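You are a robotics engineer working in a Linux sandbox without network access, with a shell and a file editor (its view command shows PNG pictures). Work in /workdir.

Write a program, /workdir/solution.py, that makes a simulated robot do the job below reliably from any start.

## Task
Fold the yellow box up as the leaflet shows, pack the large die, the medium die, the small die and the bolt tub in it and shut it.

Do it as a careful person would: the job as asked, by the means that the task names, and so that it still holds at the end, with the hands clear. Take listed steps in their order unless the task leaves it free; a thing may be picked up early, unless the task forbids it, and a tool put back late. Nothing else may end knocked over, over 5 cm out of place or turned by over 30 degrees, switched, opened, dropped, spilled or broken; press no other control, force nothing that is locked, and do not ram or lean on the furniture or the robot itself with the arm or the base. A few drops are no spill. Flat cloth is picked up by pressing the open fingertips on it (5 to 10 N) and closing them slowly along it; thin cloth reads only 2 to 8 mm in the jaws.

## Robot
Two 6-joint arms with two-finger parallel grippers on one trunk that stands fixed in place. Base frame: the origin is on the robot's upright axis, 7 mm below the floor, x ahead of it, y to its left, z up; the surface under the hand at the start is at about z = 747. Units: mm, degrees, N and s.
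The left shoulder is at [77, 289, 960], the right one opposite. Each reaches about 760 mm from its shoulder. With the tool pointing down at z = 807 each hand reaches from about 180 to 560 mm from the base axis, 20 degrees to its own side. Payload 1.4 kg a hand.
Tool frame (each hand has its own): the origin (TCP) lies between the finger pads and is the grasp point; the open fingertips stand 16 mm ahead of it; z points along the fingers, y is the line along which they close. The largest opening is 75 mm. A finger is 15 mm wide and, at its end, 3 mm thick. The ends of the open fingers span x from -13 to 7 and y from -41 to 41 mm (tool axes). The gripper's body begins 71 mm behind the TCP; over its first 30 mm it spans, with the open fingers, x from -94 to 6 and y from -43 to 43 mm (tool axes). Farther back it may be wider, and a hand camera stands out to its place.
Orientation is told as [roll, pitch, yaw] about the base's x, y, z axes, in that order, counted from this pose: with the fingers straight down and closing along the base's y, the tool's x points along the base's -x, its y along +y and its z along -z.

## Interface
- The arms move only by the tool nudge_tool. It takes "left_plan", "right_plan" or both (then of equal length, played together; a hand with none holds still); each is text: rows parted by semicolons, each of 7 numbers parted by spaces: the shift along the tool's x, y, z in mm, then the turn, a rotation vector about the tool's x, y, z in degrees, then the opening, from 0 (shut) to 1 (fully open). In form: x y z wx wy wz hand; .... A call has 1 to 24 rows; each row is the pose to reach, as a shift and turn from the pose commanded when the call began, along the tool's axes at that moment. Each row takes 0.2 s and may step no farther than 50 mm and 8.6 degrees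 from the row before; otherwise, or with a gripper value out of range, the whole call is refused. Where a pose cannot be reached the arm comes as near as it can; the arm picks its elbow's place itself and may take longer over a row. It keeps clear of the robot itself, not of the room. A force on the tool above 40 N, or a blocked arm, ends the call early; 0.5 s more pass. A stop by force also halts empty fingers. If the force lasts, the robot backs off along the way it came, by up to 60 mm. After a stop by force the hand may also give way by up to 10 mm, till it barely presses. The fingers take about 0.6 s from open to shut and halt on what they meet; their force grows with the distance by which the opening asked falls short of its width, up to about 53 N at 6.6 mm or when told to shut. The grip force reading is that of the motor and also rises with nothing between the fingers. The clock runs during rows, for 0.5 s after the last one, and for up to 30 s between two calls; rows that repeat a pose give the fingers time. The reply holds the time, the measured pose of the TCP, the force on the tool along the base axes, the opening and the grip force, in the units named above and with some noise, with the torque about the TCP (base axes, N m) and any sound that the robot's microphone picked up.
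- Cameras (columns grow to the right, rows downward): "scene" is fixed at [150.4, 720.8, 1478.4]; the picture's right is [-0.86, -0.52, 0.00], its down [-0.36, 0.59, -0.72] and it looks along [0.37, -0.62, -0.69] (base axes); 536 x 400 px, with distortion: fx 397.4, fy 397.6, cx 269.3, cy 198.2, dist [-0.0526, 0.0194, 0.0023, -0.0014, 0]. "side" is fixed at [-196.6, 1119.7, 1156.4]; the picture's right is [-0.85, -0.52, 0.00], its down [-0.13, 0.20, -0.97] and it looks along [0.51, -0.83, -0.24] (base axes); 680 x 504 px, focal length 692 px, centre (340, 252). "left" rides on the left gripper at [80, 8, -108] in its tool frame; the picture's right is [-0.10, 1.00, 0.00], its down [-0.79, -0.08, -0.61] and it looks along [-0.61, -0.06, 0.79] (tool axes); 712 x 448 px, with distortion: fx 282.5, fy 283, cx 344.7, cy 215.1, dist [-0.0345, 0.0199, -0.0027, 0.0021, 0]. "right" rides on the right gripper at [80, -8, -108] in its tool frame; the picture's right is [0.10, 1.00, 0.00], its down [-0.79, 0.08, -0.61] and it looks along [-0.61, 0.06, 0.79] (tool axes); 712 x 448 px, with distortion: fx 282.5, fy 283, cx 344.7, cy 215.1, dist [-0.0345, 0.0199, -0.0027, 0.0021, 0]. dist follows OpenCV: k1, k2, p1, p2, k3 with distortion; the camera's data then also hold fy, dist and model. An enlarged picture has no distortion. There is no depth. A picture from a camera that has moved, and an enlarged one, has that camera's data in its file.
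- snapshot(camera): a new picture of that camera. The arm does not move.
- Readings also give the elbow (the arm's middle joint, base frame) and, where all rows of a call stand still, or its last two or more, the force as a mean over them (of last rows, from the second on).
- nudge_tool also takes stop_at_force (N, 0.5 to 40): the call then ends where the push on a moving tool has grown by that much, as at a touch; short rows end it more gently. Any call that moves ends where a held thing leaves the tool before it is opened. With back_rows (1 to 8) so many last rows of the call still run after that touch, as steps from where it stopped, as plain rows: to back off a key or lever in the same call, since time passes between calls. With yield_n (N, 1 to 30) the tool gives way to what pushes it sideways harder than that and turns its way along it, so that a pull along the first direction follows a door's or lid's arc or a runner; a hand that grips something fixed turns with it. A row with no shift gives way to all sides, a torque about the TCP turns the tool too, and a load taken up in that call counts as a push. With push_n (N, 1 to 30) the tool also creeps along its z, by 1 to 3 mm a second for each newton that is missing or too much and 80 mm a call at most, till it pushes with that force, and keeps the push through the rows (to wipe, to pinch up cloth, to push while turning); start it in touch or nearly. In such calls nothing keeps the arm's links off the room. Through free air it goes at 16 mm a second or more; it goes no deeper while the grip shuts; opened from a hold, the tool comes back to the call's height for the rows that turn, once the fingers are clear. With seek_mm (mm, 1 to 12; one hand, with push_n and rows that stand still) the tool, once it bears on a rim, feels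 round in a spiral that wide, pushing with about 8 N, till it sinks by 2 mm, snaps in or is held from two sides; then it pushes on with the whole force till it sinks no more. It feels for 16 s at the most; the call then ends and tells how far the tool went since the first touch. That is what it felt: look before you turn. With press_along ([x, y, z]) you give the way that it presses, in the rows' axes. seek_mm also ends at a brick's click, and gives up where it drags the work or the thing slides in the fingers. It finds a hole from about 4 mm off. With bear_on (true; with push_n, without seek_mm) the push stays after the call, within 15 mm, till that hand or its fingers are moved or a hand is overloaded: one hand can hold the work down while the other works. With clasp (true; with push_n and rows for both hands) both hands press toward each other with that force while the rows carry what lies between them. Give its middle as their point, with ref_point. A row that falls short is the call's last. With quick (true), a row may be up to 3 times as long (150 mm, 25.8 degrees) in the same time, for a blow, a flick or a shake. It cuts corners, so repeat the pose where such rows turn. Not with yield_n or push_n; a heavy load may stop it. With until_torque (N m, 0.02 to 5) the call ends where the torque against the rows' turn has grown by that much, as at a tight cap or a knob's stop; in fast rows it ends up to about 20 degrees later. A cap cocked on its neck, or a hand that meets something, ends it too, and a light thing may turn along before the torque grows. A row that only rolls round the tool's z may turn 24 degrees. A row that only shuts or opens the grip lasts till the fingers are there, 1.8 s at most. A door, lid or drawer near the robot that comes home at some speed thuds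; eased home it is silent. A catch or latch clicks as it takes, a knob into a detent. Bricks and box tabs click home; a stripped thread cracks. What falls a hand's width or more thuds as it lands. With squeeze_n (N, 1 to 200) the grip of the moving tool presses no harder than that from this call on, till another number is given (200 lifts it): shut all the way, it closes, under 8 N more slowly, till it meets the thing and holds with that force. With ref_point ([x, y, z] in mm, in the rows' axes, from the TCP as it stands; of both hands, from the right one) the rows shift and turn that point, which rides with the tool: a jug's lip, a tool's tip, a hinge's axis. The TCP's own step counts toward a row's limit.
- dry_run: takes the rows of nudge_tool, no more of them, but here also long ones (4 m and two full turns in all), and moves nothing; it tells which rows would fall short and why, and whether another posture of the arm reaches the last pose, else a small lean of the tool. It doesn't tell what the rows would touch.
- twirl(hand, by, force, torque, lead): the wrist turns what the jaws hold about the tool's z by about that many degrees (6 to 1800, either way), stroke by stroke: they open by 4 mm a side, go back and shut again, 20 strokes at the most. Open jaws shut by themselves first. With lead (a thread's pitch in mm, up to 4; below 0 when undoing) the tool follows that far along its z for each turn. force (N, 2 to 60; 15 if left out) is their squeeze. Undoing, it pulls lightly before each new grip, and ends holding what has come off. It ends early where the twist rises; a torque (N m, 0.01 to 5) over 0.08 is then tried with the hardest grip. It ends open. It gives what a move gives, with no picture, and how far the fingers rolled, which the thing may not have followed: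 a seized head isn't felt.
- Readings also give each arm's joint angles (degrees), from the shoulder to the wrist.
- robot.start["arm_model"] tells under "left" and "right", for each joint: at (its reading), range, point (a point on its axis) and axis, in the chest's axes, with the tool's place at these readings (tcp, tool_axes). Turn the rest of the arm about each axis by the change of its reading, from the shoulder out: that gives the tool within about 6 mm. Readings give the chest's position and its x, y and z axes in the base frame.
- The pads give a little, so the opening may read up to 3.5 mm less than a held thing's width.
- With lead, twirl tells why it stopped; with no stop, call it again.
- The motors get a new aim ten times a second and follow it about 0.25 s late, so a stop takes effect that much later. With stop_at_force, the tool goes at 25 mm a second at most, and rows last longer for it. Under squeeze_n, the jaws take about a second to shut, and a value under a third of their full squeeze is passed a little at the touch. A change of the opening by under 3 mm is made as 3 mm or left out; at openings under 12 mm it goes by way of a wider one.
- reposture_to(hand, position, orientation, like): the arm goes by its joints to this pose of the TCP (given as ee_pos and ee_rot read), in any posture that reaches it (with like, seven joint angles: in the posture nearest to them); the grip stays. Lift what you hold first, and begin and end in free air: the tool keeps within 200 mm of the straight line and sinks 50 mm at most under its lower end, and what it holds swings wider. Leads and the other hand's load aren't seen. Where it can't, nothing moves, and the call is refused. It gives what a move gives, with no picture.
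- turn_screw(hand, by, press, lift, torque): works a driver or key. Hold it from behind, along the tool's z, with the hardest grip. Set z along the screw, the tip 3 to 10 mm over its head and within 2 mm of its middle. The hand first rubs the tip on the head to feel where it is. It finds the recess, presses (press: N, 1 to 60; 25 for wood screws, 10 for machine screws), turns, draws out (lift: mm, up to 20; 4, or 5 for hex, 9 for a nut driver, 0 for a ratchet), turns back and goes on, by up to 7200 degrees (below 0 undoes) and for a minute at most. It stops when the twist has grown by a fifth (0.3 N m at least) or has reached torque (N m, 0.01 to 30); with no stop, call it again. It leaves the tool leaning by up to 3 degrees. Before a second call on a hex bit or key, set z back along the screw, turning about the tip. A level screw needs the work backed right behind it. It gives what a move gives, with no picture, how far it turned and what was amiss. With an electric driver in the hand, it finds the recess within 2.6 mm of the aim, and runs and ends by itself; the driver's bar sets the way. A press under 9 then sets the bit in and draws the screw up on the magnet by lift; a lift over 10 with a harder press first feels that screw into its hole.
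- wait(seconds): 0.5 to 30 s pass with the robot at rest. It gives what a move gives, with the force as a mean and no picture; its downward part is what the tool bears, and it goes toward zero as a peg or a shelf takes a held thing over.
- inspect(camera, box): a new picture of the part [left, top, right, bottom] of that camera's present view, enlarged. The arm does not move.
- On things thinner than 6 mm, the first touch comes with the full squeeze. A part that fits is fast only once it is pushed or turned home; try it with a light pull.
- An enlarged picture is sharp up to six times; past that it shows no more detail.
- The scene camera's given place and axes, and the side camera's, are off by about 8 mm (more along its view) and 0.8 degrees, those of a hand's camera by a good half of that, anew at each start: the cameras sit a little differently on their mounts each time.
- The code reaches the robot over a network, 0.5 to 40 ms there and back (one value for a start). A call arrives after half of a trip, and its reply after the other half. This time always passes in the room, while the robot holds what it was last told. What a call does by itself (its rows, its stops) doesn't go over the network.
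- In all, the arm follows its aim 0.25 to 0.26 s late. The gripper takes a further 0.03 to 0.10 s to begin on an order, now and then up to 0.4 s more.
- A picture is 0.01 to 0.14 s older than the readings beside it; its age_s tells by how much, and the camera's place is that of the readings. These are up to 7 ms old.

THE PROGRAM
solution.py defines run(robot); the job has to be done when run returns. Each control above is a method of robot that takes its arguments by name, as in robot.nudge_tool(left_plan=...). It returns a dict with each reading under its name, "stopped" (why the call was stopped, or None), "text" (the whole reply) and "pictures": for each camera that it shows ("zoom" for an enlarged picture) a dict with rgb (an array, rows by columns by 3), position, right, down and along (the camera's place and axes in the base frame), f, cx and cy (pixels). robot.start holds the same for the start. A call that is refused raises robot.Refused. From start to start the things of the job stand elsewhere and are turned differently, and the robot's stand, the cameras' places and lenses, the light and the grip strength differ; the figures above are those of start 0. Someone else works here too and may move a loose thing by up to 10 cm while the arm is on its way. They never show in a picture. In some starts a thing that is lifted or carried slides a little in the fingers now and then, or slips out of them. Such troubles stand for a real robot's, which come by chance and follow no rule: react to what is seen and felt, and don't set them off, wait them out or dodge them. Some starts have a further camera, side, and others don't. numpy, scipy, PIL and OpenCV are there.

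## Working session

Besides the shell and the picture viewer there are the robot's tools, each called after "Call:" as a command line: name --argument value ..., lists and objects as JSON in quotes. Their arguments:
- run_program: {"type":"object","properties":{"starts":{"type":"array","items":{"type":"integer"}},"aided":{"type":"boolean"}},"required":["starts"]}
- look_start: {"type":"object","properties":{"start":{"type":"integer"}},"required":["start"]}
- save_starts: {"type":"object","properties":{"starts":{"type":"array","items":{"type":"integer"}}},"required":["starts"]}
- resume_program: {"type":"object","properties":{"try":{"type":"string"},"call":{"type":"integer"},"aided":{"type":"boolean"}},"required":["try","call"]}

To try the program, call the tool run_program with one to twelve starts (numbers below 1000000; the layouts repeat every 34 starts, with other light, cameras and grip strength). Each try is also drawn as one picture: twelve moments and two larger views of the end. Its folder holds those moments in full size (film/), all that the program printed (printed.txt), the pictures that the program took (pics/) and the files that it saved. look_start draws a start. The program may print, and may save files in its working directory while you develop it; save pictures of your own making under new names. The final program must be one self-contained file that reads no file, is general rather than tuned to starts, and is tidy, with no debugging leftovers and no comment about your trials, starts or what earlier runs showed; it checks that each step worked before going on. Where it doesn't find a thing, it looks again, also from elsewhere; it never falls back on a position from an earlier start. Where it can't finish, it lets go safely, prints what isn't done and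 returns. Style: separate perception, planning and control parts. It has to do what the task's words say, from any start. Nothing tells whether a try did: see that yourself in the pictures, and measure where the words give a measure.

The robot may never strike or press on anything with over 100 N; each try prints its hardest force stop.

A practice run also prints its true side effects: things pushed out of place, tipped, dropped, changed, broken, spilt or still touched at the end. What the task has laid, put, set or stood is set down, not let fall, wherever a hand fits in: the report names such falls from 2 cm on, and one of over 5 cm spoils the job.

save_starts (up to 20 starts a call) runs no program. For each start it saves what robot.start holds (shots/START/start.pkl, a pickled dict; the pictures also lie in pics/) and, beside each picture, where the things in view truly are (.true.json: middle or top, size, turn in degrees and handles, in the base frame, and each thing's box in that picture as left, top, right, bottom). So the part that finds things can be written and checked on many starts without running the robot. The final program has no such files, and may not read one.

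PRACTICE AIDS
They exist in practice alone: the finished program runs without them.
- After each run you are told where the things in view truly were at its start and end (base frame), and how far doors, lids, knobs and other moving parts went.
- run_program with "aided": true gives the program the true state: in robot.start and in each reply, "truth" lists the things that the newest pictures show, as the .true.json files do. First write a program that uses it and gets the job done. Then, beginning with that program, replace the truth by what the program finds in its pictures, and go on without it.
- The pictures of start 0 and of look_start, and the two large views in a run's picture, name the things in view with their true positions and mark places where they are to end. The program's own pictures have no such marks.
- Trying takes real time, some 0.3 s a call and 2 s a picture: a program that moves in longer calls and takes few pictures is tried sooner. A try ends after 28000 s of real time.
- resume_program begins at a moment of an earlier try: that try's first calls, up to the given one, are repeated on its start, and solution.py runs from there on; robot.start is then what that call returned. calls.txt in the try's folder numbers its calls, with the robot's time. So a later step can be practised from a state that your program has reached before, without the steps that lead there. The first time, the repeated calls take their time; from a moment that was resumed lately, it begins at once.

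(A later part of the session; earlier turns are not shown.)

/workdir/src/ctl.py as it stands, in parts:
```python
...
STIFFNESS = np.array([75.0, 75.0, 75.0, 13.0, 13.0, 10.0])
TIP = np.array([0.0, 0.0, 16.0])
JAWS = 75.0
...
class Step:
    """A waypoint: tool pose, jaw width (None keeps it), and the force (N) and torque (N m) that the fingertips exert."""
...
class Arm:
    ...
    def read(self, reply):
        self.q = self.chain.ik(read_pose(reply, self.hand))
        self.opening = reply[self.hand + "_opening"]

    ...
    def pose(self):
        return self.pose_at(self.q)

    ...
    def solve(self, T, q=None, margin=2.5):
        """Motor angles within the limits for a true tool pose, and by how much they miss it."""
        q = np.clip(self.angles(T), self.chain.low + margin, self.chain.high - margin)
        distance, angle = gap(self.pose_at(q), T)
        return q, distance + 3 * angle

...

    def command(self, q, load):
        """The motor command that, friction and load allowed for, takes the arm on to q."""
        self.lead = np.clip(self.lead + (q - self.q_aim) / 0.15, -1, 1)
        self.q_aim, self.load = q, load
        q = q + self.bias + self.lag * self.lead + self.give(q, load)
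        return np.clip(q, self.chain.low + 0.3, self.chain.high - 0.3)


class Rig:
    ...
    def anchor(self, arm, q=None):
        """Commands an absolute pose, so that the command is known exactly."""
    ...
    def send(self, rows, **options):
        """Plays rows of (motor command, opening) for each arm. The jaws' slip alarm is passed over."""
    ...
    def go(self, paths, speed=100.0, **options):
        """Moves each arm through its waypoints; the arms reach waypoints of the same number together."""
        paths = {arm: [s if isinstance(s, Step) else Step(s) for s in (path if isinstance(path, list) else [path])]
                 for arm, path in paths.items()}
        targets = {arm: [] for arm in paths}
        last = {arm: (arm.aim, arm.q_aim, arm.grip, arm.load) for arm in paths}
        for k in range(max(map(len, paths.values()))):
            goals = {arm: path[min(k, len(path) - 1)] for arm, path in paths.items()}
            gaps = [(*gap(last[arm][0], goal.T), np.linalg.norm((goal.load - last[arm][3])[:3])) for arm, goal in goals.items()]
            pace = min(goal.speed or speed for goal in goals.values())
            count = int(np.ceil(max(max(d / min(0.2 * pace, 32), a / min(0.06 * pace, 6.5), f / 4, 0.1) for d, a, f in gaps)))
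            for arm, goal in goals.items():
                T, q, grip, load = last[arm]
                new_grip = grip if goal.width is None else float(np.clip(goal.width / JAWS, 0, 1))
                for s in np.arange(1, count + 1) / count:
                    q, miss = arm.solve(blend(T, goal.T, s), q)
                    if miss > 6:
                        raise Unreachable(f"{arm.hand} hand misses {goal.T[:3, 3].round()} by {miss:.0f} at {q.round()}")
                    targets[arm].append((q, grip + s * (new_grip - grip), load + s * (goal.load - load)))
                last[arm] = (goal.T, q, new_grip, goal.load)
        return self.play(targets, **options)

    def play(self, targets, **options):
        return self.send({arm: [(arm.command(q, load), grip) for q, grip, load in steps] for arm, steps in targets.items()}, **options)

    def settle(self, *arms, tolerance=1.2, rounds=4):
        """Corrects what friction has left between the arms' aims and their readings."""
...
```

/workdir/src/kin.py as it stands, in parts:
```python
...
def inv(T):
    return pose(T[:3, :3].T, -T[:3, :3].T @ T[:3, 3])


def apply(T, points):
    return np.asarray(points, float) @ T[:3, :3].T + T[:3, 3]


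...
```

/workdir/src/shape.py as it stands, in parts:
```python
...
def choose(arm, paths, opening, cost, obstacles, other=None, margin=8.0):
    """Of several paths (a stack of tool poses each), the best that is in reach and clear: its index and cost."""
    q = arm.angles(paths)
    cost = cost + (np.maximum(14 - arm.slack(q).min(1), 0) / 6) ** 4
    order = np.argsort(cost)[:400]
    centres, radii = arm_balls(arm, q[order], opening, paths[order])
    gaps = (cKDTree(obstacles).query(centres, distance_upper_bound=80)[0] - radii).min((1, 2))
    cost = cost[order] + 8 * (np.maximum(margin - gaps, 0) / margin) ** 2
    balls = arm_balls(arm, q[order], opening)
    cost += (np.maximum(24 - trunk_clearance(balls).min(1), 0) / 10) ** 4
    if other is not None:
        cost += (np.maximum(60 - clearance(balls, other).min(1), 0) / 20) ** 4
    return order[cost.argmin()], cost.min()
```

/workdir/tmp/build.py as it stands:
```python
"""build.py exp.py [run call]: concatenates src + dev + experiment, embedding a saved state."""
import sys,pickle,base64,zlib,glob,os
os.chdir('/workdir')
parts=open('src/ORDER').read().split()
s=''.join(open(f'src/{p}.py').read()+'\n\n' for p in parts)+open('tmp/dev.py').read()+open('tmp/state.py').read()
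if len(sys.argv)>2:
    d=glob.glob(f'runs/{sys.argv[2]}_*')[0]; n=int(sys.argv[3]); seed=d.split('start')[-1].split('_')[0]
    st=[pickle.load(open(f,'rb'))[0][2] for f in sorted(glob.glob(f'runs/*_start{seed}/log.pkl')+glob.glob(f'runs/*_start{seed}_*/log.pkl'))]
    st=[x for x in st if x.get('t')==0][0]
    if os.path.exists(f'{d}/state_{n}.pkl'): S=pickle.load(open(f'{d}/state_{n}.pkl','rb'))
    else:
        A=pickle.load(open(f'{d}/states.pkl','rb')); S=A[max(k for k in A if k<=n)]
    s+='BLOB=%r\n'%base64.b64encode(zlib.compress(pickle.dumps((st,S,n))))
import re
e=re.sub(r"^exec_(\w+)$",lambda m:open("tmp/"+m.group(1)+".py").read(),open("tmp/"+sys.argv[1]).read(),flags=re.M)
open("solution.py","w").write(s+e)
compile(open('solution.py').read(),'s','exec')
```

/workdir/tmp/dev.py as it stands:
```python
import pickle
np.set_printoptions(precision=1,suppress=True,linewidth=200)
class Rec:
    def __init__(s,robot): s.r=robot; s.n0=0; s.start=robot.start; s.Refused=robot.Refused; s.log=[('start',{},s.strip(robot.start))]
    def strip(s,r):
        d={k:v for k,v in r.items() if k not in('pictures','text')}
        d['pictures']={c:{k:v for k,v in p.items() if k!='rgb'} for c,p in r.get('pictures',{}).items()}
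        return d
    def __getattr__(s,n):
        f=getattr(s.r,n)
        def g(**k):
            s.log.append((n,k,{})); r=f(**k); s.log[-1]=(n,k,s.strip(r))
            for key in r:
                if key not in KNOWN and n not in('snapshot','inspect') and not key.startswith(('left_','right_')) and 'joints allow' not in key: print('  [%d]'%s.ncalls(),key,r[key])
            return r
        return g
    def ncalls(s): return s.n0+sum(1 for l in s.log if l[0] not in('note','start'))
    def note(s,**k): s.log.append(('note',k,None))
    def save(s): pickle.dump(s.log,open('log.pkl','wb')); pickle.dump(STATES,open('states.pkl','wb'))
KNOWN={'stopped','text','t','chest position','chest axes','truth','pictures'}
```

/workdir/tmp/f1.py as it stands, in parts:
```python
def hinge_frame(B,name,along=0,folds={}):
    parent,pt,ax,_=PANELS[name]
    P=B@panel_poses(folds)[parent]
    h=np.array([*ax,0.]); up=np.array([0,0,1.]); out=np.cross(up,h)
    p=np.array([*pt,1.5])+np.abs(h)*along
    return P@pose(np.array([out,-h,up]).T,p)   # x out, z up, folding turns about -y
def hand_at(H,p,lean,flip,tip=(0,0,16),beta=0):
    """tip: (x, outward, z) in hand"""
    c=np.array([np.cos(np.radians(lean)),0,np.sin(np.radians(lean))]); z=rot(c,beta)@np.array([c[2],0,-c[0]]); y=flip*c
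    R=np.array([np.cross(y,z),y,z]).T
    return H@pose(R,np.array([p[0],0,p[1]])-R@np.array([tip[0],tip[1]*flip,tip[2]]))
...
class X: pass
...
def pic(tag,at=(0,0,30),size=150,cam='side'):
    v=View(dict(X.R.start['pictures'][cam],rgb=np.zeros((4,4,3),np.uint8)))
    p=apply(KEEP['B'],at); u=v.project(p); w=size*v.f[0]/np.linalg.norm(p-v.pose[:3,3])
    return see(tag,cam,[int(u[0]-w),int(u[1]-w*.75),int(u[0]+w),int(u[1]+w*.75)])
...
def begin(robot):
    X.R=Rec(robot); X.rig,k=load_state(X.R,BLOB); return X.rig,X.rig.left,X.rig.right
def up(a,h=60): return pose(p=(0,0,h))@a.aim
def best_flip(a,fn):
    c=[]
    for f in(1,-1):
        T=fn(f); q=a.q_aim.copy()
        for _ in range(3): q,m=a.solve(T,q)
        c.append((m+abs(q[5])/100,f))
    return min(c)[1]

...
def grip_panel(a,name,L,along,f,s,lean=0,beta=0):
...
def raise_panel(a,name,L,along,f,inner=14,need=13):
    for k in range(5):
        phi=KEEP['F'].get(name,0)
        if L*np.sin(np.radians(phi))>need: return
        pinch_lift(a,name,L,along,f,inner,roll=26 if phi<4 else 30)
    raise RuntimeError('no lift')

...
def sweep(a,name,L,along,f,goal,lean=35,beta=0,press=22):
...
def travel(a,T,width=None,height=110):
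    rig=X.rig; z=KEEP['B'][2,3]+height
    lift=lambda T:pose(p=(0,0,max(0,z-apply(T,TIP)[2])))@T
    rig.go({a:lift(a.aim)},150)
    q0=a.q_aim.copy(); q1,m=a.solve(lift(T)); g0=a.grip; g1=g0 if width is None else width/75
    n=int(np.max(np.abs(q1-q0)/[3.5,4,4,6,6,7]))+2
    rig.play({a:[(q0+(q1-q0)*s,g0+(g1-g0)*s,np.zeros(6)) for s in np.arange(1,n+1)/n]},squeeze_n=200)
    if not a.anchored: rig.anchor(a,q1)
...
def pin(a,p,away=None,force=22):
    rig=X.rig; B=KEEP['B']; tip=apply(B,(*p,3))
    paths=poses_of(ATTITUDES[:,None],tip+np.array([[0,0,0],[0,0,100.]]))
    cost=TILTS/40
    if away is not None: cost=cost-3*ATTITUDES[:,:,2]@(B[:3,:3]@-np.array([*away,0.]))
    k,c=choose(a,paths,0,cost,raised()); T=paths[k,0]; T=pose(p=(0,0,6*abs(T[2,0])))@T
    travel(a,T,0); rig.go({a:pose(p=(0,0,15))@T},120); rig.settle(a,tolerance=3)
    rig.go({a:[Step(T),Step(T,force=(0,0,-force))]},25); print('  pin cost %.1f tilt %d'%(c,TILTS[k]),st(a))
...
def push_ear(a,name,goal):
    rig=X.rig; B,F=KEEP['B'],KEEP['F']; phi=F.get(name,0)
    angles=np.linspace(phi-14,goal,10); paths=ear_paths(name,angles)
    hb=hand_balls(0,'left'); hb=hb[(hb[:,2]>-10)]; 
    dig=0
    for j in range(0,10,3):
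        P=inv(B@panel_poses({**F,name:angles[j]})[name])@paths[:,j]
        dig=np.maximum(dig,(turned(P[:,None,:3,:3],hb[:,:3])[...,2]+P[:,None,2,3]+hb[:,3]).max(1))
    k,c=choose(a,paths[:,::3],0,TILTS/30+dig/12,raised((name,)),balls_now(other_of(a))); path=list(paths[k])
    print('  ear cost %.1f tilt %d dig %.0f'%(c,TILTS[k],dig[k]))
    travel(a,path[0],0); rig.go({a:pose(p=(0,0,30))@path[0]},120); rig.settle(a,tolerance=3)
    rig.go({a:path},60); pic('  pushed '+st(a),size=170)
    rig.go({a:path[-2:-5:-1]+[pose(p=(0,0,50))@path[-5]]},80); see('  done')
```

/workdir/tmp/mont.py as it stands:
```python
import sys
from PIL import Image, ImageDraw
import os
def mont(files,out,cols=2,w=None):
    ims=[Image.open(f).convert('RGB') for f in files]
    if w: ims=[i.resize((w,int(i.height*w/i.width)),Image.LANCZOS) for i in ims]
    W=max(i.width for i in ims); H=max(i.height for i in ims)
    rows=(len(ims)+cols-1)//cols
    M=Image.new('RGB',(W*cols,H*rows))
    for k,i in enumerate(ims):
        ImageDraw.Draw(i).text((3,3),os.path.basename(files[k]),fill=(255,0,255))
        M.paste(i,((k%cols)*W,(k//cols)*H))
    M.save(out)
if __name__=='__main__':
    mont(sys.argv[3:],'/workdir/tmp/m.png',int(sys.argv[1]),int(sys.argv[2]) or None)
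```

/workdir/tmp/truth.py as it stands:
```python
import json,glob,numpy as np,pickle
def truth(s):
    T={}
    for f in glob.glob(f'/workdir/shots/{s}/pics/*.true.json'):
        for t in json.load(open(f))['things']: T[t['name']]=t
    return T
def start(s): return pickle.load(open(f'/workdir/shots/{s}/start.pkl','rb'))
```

View /workdir/tmp/m.png

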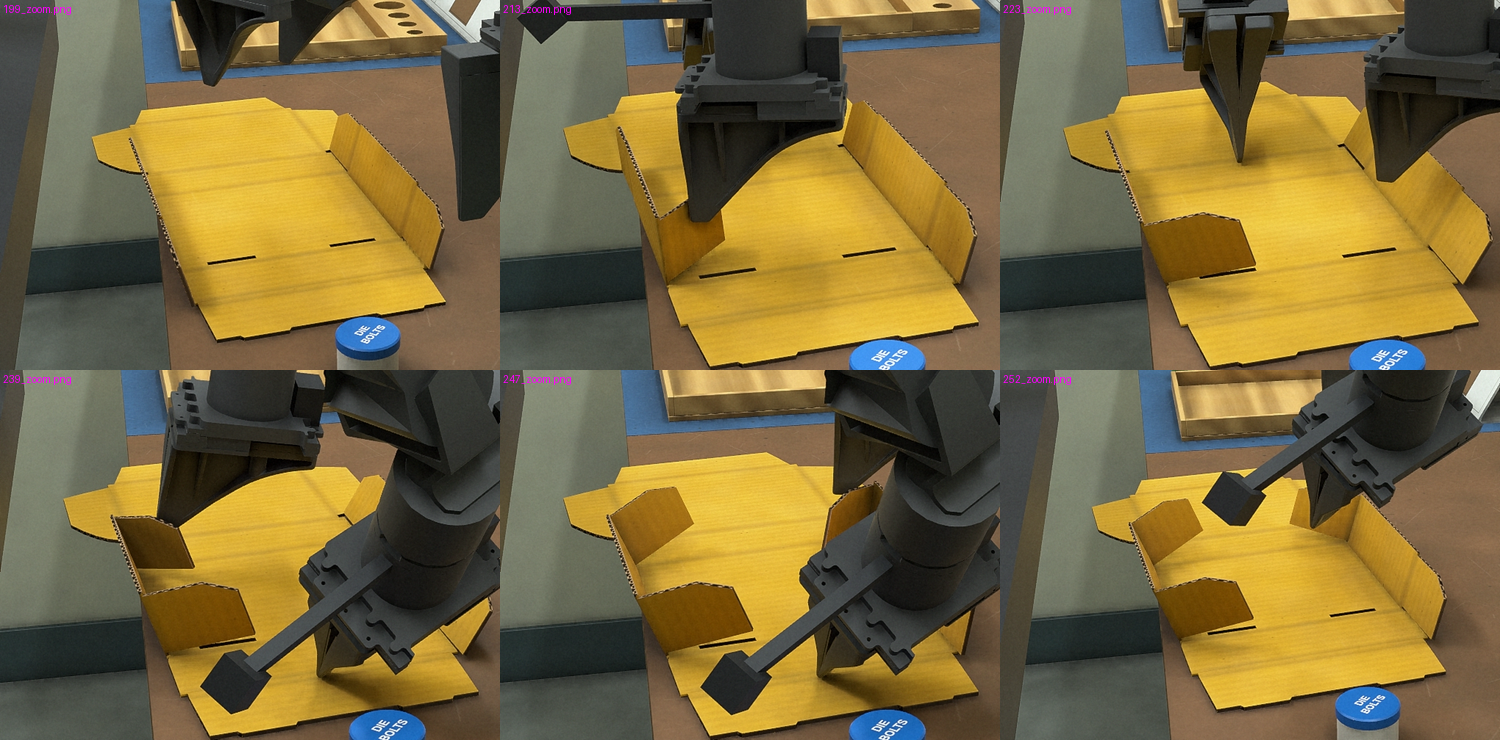

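```bash
cd /workdir/tmp; cat > b5.py <<'E'
from lib import *
np.set_printoptions(precision=2)
for run in sys.argv[1:]:
  d=glob.glob(f'/workdir/runs/{run}_*')[0]; S=pickle.load(open(d+'/states.pkl','rb'))
  for h in (1,0):
    last=None
    for n in sorted(S):
        a=S[n][0][h]
        if last is not None and np.abs(a['q_cmd']-last['q_cmd']).max()>0.01 and not a['load'].any():
            dq=a['q']-last['q']
            print(h,n,a['q'][1:4].round(),' '.join('%6.1f %5.2f|'%(x,e) for x,e in zip(dq,a['q_cmd']-a['q'])), ''.join('-0+'[int(round(l))+1] for l in a['lead']))
        last=a
E
python3 b5.py 045
```

```text
1 175 [ 22. 108.  48.]   55.2  1.09|    3.1 -0.94|   11.9  1.92|  -12.3 -2.75|   -0.6  2.20|   77.6  1.64| +++-++
1 177 [ 27. 114.  35.]    0.5  0.54|    4.5  1.17|    6.3  0.99|  -12.8 -1.99|    1.4  0.81|    0.8 -1.00| +++-+-
1 178 [ 27. 114.  34.]    0.0  0.62|   -0.1 -1.12|    0.1  0.92|   -1.1 -1.38|    0.1  0.69|   -0.4 -0.60| +-+-+-
1 179 [43. 90. 44.]   -0.6  0.71|   16.7  1.42|  -24.7 -1.39|   10.1  0.08|    0.7 -0.00|   -0.6  1.35| ++-+++
1 181 [33. 96. 48.]   -4.6 -0.46|  -10.8 -1.65|    6.0 -1.41|    3.5  1.60|    0.2 -0.14|   -5.1 -0.55| ---++-
1 183 [31. 93. 51.]   -0.1 -0.41|   -1.9 -1.48|   -2.4 -1.24|    3.7  1.82|    0.0 -0.15|   -0.1 -0.47| ---++-
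1 184 [71. 25. 82.]  -14.9 -0.52|   40.6  2.13|  -68.4 -2.13|   30.6  5.00|    0.3 -0.43|   -1.2  0.69| -+-++-
1 185 [69. 39. 71.]   -0.1 -0.37|   -2.4 -2.47|   13.8  0.80|  -11.2 -3.15|    0.0 -0.45|    0.3  0.43| --+-+-
1 186 [67. 40. 67.]    0.0 -0.41|   -1.6 -1.68|    1.3 -0.53|   -4.0 -0.47|   -0.8 -0.98|    1.0  0.84| --+--+
1 187 [68. 40. 67.]   -0.1 -0.35|    0.2  1.23|   -0.1 -1.60|    0.3  2.37|   -0.7 -0.80|    0.4  0.78| -+-+-+
1 188 [68. 39. 69.]   -0.1 -0.28|    0.2  1.22|   -1.0 -1.55|    2.1  1.70|   -0.2 -0.63|   -0.0  0.82| -+-+-+
1 189 [65. 47. 62.]    9.1  0.32|   -2.7  1.54|    8.7 -0.83|   -7.0  1.91|   -0.3 -0.50|    9.1  0.94| ++-+-+
1 191 [53. 62. 62.]   -4.4 -0.44|  -12.5 -1.96|   14.2 -1.80|   -0.2  1.99|    0.0 -0.48|   -4.5 -0.95| ---+--
1 194 [52. 58. 66.]   -0.0 -0.44|   -0.6 -2.14|   -3.1 -1.45|    3.1  2.04|   -0.1 -0.48|   -0.0 -0.85| ---+--
1 195 [ 23. 114.  17.]   -9.4 -0.57|  -28.9 -1.66|   55.7  0.59|  -48.6 -1.99|  -33.7 -1.48|  -61.4 -1.79| --+---
1 196 [ 37. 118.  -1.]    0.0 -0.58|   13.7  1.08|    4.6  0.61|  -17.9 -2.30|   -0.7 -0.75|   -1.1 -0.69| -++---
1 197 [ 37. 118.  -3.]   -0.1 -0.61|   -0.3 -1.04|   -0.1 -0.80|   -1.8 -1.19|    0.1 -0.85|   -0.0 -0.65| ------
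1 215 [ 24. 114.  14.]   -0.1  0.19|  -17.2 -1.43|   -4.1 -1.09|   18.6  2.33|    0.7  0.78|    0.0 -0.61| ---+--
0 170 [  7. 130.  41.]  -38.4 -0.64|  -18.0 -1.33|   31.8  0.95|  -15.3 -1.69|  -38.8 -1.92|  -73.0 -2.16| --+---
0 171 [ 23. 137.  19.]   -0.1 -0.51|   16.2  1.10|    7.5  0.38|  -22.2 -2.16|   -1.0 -0.93|   -1.2 -0.97| -++---
0 172 [ 23. 137.  18.]   -0.1 -0.44|   -0.2 -1.14|   -0.2 -0.86|   -1.4 -1.35|    0.0 -0.94|   -0.1 -0.84| ------
0 193 [  7. 130.  39.]   -0.1  0.15|  -19.9 -0.95|   -7.8 -0.87|   25.2  2.11|   -0.8  0.43|   -0.0 -0.45| ---+--
0 199 [  7. 130.  41.]    0.0  0.10|   -0.1 -1.38|    0.0 -1.14|    0.5  1.15|   -0.0  0.38|   -0.0 -0.44| ---+--
0 200 [  6. 130.  53.]   29.9  0.39|   -1.1 -1.08|   -0.6 -0.34|   11.9  1.07|   40.9  1.39|  118.3  2.27| +--+++
0 201 [ 16. 136.  38.]    0.2  0.21|   10.1  1.15|    6.7  0.25|  -15.0 -1.76|    0.4  0.96|    1.7  0.62| +++-++
0 202 [ 16. 136.  37.]   -0.2 -0.22|   -0.1 -1.18|   -0.4 -0.73|   -1.1 -0.95|    0.1  0.82|   -0.2 -0.87| ----+-
0 203 [ 32. 115.  44.]    2.3  0.45|   15.9  1.11|  -21.0 -0.99|    7.2 -1.88|   -0.3 -1.21|    1.7  1.39| ++-0-+
0 205 [ 19. 119.  51.]   -8.1 -0.34|  -12.5 -1.32|    4.0 -0.94|    6.7  1.25|    1.2  0.88|   -7.8 -0.88| ---++-
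0 207 [ 17. 117.  55.]    0.0 -0.37|   -2.3 -1.40|   -2.4 -0.80|    4.0  1.71|    0.0  0.86|   -0.1 -0.75| ---++-
0 208 [41. 77. 61.]  -12.8 -0.32|   24.3  1.49|  -39.5 -1.22|    6.1  1.37|   -1.0 -0.97|  -27.1 -1.47| -+-+--
0 209 [46. 84. 50.]    0.0 -0.33|    5.3  1.50|    6.5  0.44|  -11.3 -1.80|   -0.1 -0.87|   -0.8 -0.68| -++---
0 210 [47. 83. 49.]    0.3  0.09|    0.3  1.24|   -0.3 -0.73|   -0.9 -1.24|   -0.0 -0.85|   -0.0 -0.66| ++----
0 211 [43. 91. 49.]    9.3  0.89|   -4.2  1.40|    7.4 -1.21|    0.1 -1.70|    2.0 -2.51|   10.1  1.30| ++-+-+
0 213 [34. 93. 52.]   -5.0 -0.63|   -9.0 -1.69|    2.6 -1.06|    3.4  1.36|   -1.6 -1.08|   -5.6 -0.88| ---+--
0 216 [30. 88. 60.]   -0.0 -0.62|   -3.4 -1.24|   -5.0 -1.05|    7.1  1.70|   -0.0 -1.02|   -0.0 -0.76| ---+--
```

```bash
cd /workdir; python3 - <<'E'
s=open('src/ctl.py').read()
s=s.replace('''        return self.send({arm: [(arm.command(q, load), grip) for q, grip, load in steps] for arm, steps in targets.items()}, **options)
''','''        """Plays rows of (motor angles, opening, load), with the sluggish wrist joints led a little."""
        rows = {}
        for arm, steps in targets.items():
            steps = steps + steps[-1:]
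            angles = np.array([arm.q_aim] + [step[0] for step in steps + steps[-1:]])
            ahead = (angles[2:] - angles[:-2]) / 2 * WRIST_DELAY
            rows[arm] = [(arm.command(q, load, lead), grip) for (q, grip, load), lead in zip(steps, ahead)]
        return self.send(rows, **options)
''')
s=s.replace('def command(self, q, load):','def command(self, q, load, ahead):').replace('q = q + self.bias + self.lag','q = q + ahead + self.bias + self.lag')
s=s.replace('TIP = np','WRIST_DELAY = np.array([0, 0, 0, 0.45, 0.45, 0.45])\nTIP = np')
s=s.replace('''            count = int(np.ceil(max(max(d / min(0.2 * pace, 32), a / min(0.06 * pace, 6.5), f / 4, 0.1) for d, a, f in gaps)))
''','''            swing = max(np.abs(arm.solve(goal.T)[0] - last[arm][1])[:4].max() for arm, goal in goals.items())
            count = int(np.ceil(max(max(d / min(0.2 * pace, 32), max(a, swing) / min(0.06 * pace, 6.5), f / 4, 0.1) for d, a, f in gaps)))
''')
open('src/ctl.py','w').write(s)
s=open('src/shape.py').read()
s=s.replace("    order = np.argsort(cost)","    cost += (np.maximum(60 - q[..., 2].min(1), 0) / 20) ** 2\n    order = np.argsort(cost)")
open('src/shape.py','w').write(s)
E
cd tmp; sed -i 's/raised((name,)),balls_now(other_of(a)))/raised((name,)),balls_now(other_of(a)),14)/' f1.py
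cat > e11.py <<'E'
exec_f1
_see=see
def see(*a,**k):
    F=KEEP.get('F',{}); F['top']=F.get('top0',0)
    B,F=_see(*a,**k); F['top0']=F.get('top',0); F['top']=F['top0']+0.87*F.get('inner',0); return B,F
def run(robot):
    rig,L,Rr=begin(robot)
    try:
        B,F=see('start')
        rig.go({Rr:pose(p=(0,-80,0))@Rr.aim})
        pin(L,(0,25),away=(0,1))
        push_ear(Rr,'far_front_ear',140)
        H=hinge_frame(KEEP['B'],'top'); f=best_flip(Rr,lambda f:hand_at(H,(20,20),10,f)); print(f)
        travel(Rr,hand_at(H,(20,20),0,f),75)
        raise_panel(Rr,'top',53.1,0,f,inner=11); pic('raised')
        h=grip_panel(Rr,'top',53.1,0,f,14); pic('gripped')
    finally: X.R.save()
E
python3 build.py e11.py 045 217
```

```text
(no output)
```

Call:
resume_program --try "045_start10" --call 217 --aided true

```text
start 10: the program crashed; ended at 417 s after 59 calls; force stops 0; side effects: die box is still touched; picture: runs/046_start10/film.png
truly, at the start (base frame, mm): yellow box middle [433.0, 79.0, 733.0], turned 8.0 degrees; large die middle [606.0, -165.0, 748.0], turned -45.0 degrees; yellow box inside top [433.0, 81.0, 734.0], turned 8.0 degrees; medium die middle [403.0, -212.0, 746.0], turned 47.0 degrees; small die middle [490.0, -215.0, 745.0], turned 85.0 degrees; bolt tub middle [366.0, -135.0, 747.0], turned 47.0 degrees; yellow box left side middle [324.0, 64.0, 733.0], turned to 0.0 degrees (shut 90.0, open 0.0); yellow box left front ear middle [337.0, -32.0, 733.0], turned to -0.0 degrees (shut 90.0, open 0.0); yellow box left back ear middle [311.0, 159.0, 733.0], turned to 0.0 degrees (shut 90.0, open 0.0); yellow box front wall middle [446.0, -15.0, 733.0], turned to -0.0 degrees (shut 90.0, open 0.0); yellow box wall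 top middle [450.0, -43.0, 733.0], turned to -0.0 degrees (shut 90.0, open 0.0); yellow box back wall middle [420.0, 174.0, 733.0], turned to -0.0 degrees (shut 90.0, open 0.0); yellow box inner wall middle [454.0, -69.0, 733.0], turned to 0.0 degrees (shut 90.0, open 0.0); yellow box left lid wing middle [309.0, 253.0, 733.0], turned to 0.0 degrees (shut 90.0, open 0.0); yellow box lid middle [408.0, 264.0, 733.0], turned to -0.0 degrees (shut 90.0, open 0.0); yellow box right side middle [543.0, 94.0, 733.0], turned to 0.0 degrees (shut 90.0, open 0.0)
truly, at the end (base frame, mm): yellow box middle [339.0, 102.0, 733.0], turned 6.0 degrees; large die middle [606.0, -165.0, 748.0], turned -45.0 degrees; yellow box inside top [339.0, 104.0, 734.0], turned 6.0 degrees; medium die middle [403.0, -212.0, 746.0], turned 47.0 degrees; small die middle [490.0, -215.0, 745.0], turned 85.0 degrees; bolt tub middle [366.0, -135.0, 747.0], turned 47.0 degrees; yellow box inner wall middle [355.0, -47.0, 738.0], turned to 2.6 degrees (shut 90.0, open 0.0); yellow box wall top middle [353.0, -21.0, 733.0], turned to 7.1 degrees (shut 90.0, open 0.0); yellow box front wall middle [350.0, 7.0, 733.0], turned to -0.0 degrees (shut 90.0, open 0.0); yellow box back wall middle [329.0, 197.0, 733.0], turned to 0.0 degrees (shut 90.0, open 0.0); yellow box right back ear middle [400.0, 188.0, 762.0], turned to 65.2 degrees (shut 90.0, open 0.0); yellow box left back ear middle [260.0, 172.0, 764.0], turned to 68.4 degrees (shut 90.0, open 0.0); yellow box right front ear middle [415.0, 29.0, 763.0], turned to 64.4 degrees (shut 90.0, open 0.0); yellow box left front ear middle [278.0, 14.0, 765.0], turned to 65.4 degrees (shut 90.0, open 0.0); yellow box right side middle [432.0, 112.0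, 756.0], turned to 74.3 degrees (shut 90.0, open 0.0); yellow box left side middle [245.0, 92.0, 755.0], turned to 68.6 degrees (shut 90.0, open 0.0)
truly, parts that move: yellow box left side turns from 90 (shut) to 0 (open) degrees: 0 at the start, 0 to 84.2 on the way, 68.6 at the end; yellow box left front ear turns from 90 (shut) to 0 (open) degrees: -0 at the start, -0.4 to 131.9 on the way, 65.4 at the end; yellow box left back ear turns from 90 (shut) to 0 (open) degrees: 0 at the start, -0.4 to 136 on the way, 68.4 at the end; yellow box front wall turns from 90 (shut) to 0 (open) degrees: -0 at the start, -0.1 to 0.6 on the way, -0 at the end; yellow box wall top turns from 90 (shut) to 0 (open) degrees: -0 at the start, -0.3 to 23.2 on the way, 7.1 at the end; yellow box back wall turns from 90 (shut) to 0 (open) degrees: -0 at the start, -0.7 to -0 on the way, 0 at the end; yellow box inner wall turns from 90 (shut) to 0 (open) degrees: 0 at the start, -1.2 to 16.6 on the way, 2.6 at the end; yellow box left lid wing turns from 90 (shut) to 0 (open) degrees: 0 at the start, 0 to 0.1 on the way, 0.1 at the end
start #218 box 331 98 yaw 5.8 tilt 0 nfe=65 nbe=68 ns=69 fs=74 fbe=65
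  pin cost -0.9 tilt 40 l tip [-10.5  30.8   0.1] dev [-10.5   5.8  -6.6] op 0.0 ff 43 F [-1.2  3.8 28.8]
  ear cost 1.0 tilt 10 dig 5
  pushed r tip [ 62.5 -49.8  37.9] dev [-2.4 -7.7 -1.1] op 0.0 ff 43 F [-7.3 -6.7  0.6] #231 box 331 98 yaw 5.9 tilt 0 nfe=65 nbe=68 ns=69 fs=71 fbe=65 ffe=127
  done #233 box 331 98 yaw 5.9 tilt 0 nfe=65 nbe=68 ns=69 fs=69 fbe=65 ffe=64
-1
  top drop 3.2 2.8 lean -3.0 r tip [ 24.1 -10.4  -4.4] dev [  2.1 -10.4  -4.2] op 57.4 ff 8 F [ 2.6 -0.4 22.1]
  rolled op 28 #241 box 331 98 yaw 5.7 tilt 0 nfe=65 nbe=68 ns=69 fs=80 fbe=65 ffe=92
  lifted #244 box 331 98 yaw 5.7 tilt 0 nfe=65 nbe=68 ns=69 fs=74 fbe=65 ffe=64
  top drop 3.2 2.6 lean -3.0 r tip [24.1 -9.2 -4.2] dev [ 2.  -9.2 -4. ] op 56.2 ff 11 F [ 0.5  0.2 20.1]
  rolled op 36 #249 box 331 98 yaw 5.8 tilt 0 nfe=65 nbe=68 ns=69 fs=84 fbe=65 ffe=87
  lifted #252 box 331 98 yaw 5.8 tilt 0 nfe=65 nbe=68 ns=69 fs=74 fbe=65 ffe=64
  top drop 3.0 2.8 lean -3.0 r tip [23.1 -5.9 -4.3] dev [ 1.1 -5.9 -4.1] op 57.7 ff 13 F [ 1.5 -0.7 20.2]
  rolled op 38 #257 box 331 98 yaw 5.6 tilt 0 nfe=65 nbe=68 ns=69 fs=79 fbe=65 ffe=90
  lifted #260 box 331 98 yaw 5.6 tilt 0 nfe=65 nbe=68 ns=69 fs=74 fbe=65 ffe=64
  top drop 3.1 2.6 lean -3.0 r tip [24. -7. -4.] dev [ 2.  -7.  -3.8] op 56.6 ff 12 F [ 0.5  0.2 19.6]
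  rolled op 48 #265 box 331 98 yaw 5.6 tilt 0 inner=15 top=16 nfe=65 nbe=68 ns=69 fs=82 fbe=65 ffe=88
  lifted #268 box 331 98 yaw 5.6 tilt 0 top=2 nfe=65 nbe=68 ns=69 fs=74 fbe=65 ffe=64 top0=16
  top drop 3.0 2.8 lean -3.0 r tip [24.9 -9.1 -4.1] dev [ 2.9 -9.1 -3.9] op 62.2 ff 6 F [ 0.8 -0.5 21.3]
  rolled op 47 #273 box 331 98 yaw 5.6 tilt 0 inner=17 top=23 nfe=65 nbe=68 ns=69 fs=82 fbe=65 ffe=86 top0=2
  lifted #276 box 331 98 yaw 5.6 tilt 0 inner=3 top=7 nfe=65 nbe=68 ns=69 fs=74 fbe=65 ffe=64 top0=23
Traceback (most recent call last):
  File "solution.py", line 961, in run
    raise_panel(Rr,'top',53.1,0,f,inner=11); pic('raised')
    ~~~~~~~~~~~^^^^^^^^^^^^^^^^^^^^^^^^^^^^
  File "solution.py", line 886, in raise_panel
    raise RuntimeError('no lift')
RuntimeError: no lift
```

```bash
cd /workdir/tmp; cat > e12.py <<'E'
exec_f1
def run(robot):
    rig,L,a=begin(robot)
    try:
        B,F=see('start')
        H=hinge_frame(KEEP['B'],'top'); f=-1; LL=53.1; w=40
        travel(a,hand_at(H,(40,20),-10,f),w)
        for lean,push,press in ((-8,15,15),(-8,25,20),(-15,15,15),(-15,25,20),(-30,15,15),(-30,25,20),(-45,20,15)):
            P=lambda x,z,fx=0,fz=0,**k:Step(hand_at(H,(x,z),lean,f,(0,w/2,16)),w,force=H[:3,:3]@[-fx,0,-fz],**k)
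            try:
                rig.go({a:[P(LL+8,25),P(LL+7,6)]},80); rig.settle(a,tolerance=2)
                rig.go({a:[P(LL+7,-3),P(LL+7,-3,0,6),P(LL,-3,push,6),P(LL,-3,push,press),P(LL,-3,push,press)]},25)
                tip=lambda:'%s F %s'%(apply(inv(H)@a.pose,(0,f*w/2,16)),H[:3,:3].T@np.array(rig.reply['right_wrist_force']))
                def ang(): B,F=see(); return '%.1f'%(F['top']+F['inner']*.87+F['front']*1.9)
                print(lean,push,press,tip(),end=' | ')
                rig.go({a:[P(LL,-3,push,4),P(LL-1,7,push,0)]},60); print(tip(),ang(),end=' ')
                for _ in range(2): X.R.wait(seconds=1); print(ang(),end=' ')
                print()
                rig.go({a:[P(LL+2,7),P(LL+10,10)]},60)
            except Unreachable as e: print(e); rig.go({a:up(a,30)}); rig.anchor(a)
    finally: X.R.save()
E
python3 build.py e12.py 046 233
```

```text
(no output)
```

Call:
resume_program --try "046_start10" --call 233 --aided true

```text
start 10: the program ran to its end; ended at 444 s after 73 calls; force stops 0; side effects: die box is still touched; picture: runs/047_start10/film.png
truly, at the start (base frame, mm): yellow box middle [433.0, 79.0, 733.0], turned 8.0 degrees; large die middle [606.0, -165.0, 748.0], turned -45.0 degrees; yellow box inside top [433.0, 81.0, 734.0], turned 8.0 degrees; medium die middle [403.0, -212.0, 746.0], turned 47.0 degrees; small die middle [490.0, -215.0, 745.0], turned 85.0 degrees; bolt tub middle [366.0, -135.0, 747.0], turned 47.0 degrees; yellow box left side middle [324.0, 64.0, 733.0], turned to 0.0 degrees (shut 90.0, open 0.0); yellow box left front ear middle [337.0, -32.0, 733.0], turned to -0.0 degrees (shut 90.0, open 0.0); yellow box left back ear middle [311.0, 159.0, 733.0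], turned to 0.0 degrees (shut 90.0, open 0.0); yellow box front wall middle [446.0, -15.0, 733.0], turned to -0.0 degrees (shut 90.0, open 0.0); yellow box wall top middle [450.0, -43.0, 733.0], turned to -0.0 degrees (shut 90.0, open 0.0); yellow box back wall middle [420.0, 174.0, 733.0], turned to -0.0 degrees (shut 90.0, open 0.0); yellow box inner wall middle [454.0, -69.0, 733.0], turned to 0.0 degrees (shut 90.0, open 0.0); yellow box left lid wing middle [309.0, 253.0, 733.0], turned to 0.0 degrees (shut 90.0, open 0.0); yellow box lid middle [408.0, 264.0, 733.0], turned to -0.0 degrees (shut 90.0, open 0.0); yellow box right side middle [543.0, 94.0, 733.0], turned to 0.0 degrees (shut 90.0, open 0.0)
truly, at the end (base frame, mm): yellow box middle [339.0, 103.0, 733.0], turned 6.0 degrees; large die middle [606.0, -165.0, 748.0], turned -45.0 degrees; yellow box inside top [339.0, 105.0, 734.0], turned 6.0 degrees; medium die middle [403.0, -212.0, 746.0], turned 47.0 degrees; small die middle [490.0, -215.0, 745.0], turned 85.0 degrees; bolt tub middle [365.0, -135.0, 747.0], turned 45.0 degrees; yellow box inner wall middle [355.0, -46.0, 733.0], turned to 0.1 degrees (shut 90.0, open 0.0); yellow box back wall middle [329.0, 198.0, 733.0], turned to 0.0 degrees (shut 90.0, open 0.0); yellow box wall top middle [352.0, -19.0, 733.0], turned to -0.1 degrees (shut 90.0, open 0.0); yellow box left back ear middle [260.0, 173.0, 764.0], turned to 68.4 degrees (shut 90.0, open 0.0); yellow box right back ear middle [402.0, 190.0, 764.0], turned to 65.3 degrees (shut 90.0, open 0.0); yellow box front wall middle [350.0, 8.0, 733.0], turned to 0.0 degrees (shut 90.0, open 0.0); yellow box right side middle [434.0, 113.0, 755.0], turned to 69.4 degrees (shut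 90.0, open 0.0); yellow box left side middle [245.0, 93.0, 755.0], turned to 68.6 degrees (shut 90.0, open 0.0); yellow box right front ear middle [418.0, 30.0, 764.0], turned to 64.3 degrees (shut 90.0, open 0.0); yellow box left front ear middle [278.0, 16.0, 765.0], turned to 65.4 degrees (shut 90.0, open 0.0)
truly, parts that move: yellow box left side turns from 90 (shut) to 0 (open) degrees: 0 at the start, 0 to 68.6 on the way, 68.6 at the end; yellow box left front ear turns from 90 (shut) to 0 (open) degrees: -0 at the start, -0 to 65.4 on the way, 65.4 at the end; yellow box left back ear turns from 90 (shut) to 0 (open) degrees: 0 at the start, 0 to 68.4 on the way, 68.4 at the end; yellow box front wall turns from 90 (shut) to 0 (open) degrees: -0 at the start, -0 to 3.4 on the way, 0 at the end; yellow box wall top turns from 90 (shut) to 0 (open) degrees: -0 at the start, -0.2 to 13.9 on the way, -0.1 at the end; yellow box back wall turns from 90 (shut) to 0 (open) degrees: -0 at the start, -0 to -0 on the way, 0 at the end; yellow box inner wall turns from 90 (shut) to 0 (open) degrees: 0 at the start, 0 to 14.5 on the way, 0.1 at the end; yellow box left lid wing turns from 90 (shut) to 0 (open) degrees: 0 at the start, 0 to 0 on the way, 0 at the end
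start #234 box 331 98 yaw 5.9 tilt 0 nfe=65 nbe=68 ns=69 fs=69 fbe=65 ffe=64
-8 15 15 [46.8  0.2 -3.4] F [13.  -2.  15.6] | [45.9  2.6  7.2] F [12.5  2.6 -2.9] 7.3 7.3 7.3 
-8 25 20 [43.5 -1.3 -4. ] F [20.2 -0.8 19.2] | [40.3  2.2 13.6] F [19.   1.  -0.3] 19.2 26.3 26.5 
-15 15 15 [47.2 -3.6 -3.2] F [12.3 -2.9 15.3] | [45.8 -1.4  6.4] F [13.1 -0.4 -3. ] 6.8 7.1 7.1 
-15 25 20 [43.7 -1.4 -3.4] F [19.3 -2.7 19.6] | [41.8  1.9  9.9] F [20.9  0.7 -1.6] 11.6 11.7 11.7 
-30 15 15 [46.6 -1.8 -2.6] F [13.6 -0.8 16.9] | [45.4  0.4  8.3] F [12.3 -0.2 -2.5] 9.7 9.8 9.8 
-30 25 20 [43.9  1.  -2.8] F [19.3 -1.4 23.2] | [42.   3.7  7.6] F [18.8 -0.  -2.4] 8.2 8.3 8.3 
-45 20 15 [18.7 -6.5  0.7] F [ 5.8  0.6 11.2] | [ 2.6 -6.  31.9] F [ 0.9  0.1 -3.3] -0.0 -0.0 -0.0
```

```bash
cd /workdir/tmp; cat a9.py truth.py mont.py
```

```text
from lib import *
def top(s,cam,cell=3.0):
    st=start(s); v=View(st['pictures'][cam]); t=truth(s); b=t['yellow box']; z=b['centre'][2]-1.5
    xs=np.arange(900,50,-cell); ys=np.arange(650,-400,-cell)
    g=np.stack([*np.meshgrid(xs,ys,indexing='ij'),np.full((len(xs),len(ys)),z)],-1)
    u=v.project(g); im=(sample(v.rgb,u)*v.inside(u)[...,None]).astype(np.uint8).copy()
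    px=lambda p:(int((650-p[1])/cell),int((900-p[0])/cell))
    for sy in(300,-300): cv2.circle(im,px((60,sy)),int(530/cell),(0,255,255),1)
    cv2.putText(im,'%d: %d,%d y%d'%(s,*b['centre'][:2],b['yaw']),(2,12),0,0.45,(255,0,255),1)
    return im
a=int(sys.argv[1])
ims=[top(s,'scene') for s in range(a,min(a+20,34))]
while len(ims)%5: ims.append(ims[0]*0)
save(np.vstack([np.hstack(ims[i:i+5]) for i in range(0,len(ims),5)]))
import json,glob,numpy as np,pickle
def truth(s):
    T={}
    for f in glob.glob(f'/workdir/shots/{s}/pics/*.true.json'):
        for t in json.load(open(f))['things']: T[t['name']]=t
    return T
def start(s): return pickle.load(open(f'/workdir/shots/{s}/start.pkl','rb'))
import sys
from PIL import Image, ImageDraw
import os
def mont(files,out,cols=2,w=None):
    ims=[Image.open(f).convert('RGB') for f in files]
    if w: ims=[i.resize((w,int(i.height*w/i.width)),Image.LANCZOS) for i in ims]
    W=max(i.width for i in ims); H=max(i.height for i in ims)
    rows=(len(ims)+cols-1)//cols
    M=Image.new('RGB',(W*cols,H*rows))
    for k,i in enumerate(ims):
        ImageDraw.Draw(i).text((3,3),os.path.basename(files[k]),fill=(255,0,255))
        M.paste(i,((k%cols)*W,(k//cols)*H))
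    M.save(out)
if __name__=='__main__':
    mont(sys.argv[3:],'/workdir/tmp/m.png',int(sys.argv[1]),int(sys.argv[2]) or None)
```

```bash
cd /workdir/tmp; python3 a9.py 0; cp m.png m0.png; python3 a9.py 20
```

```text
(no output)
```

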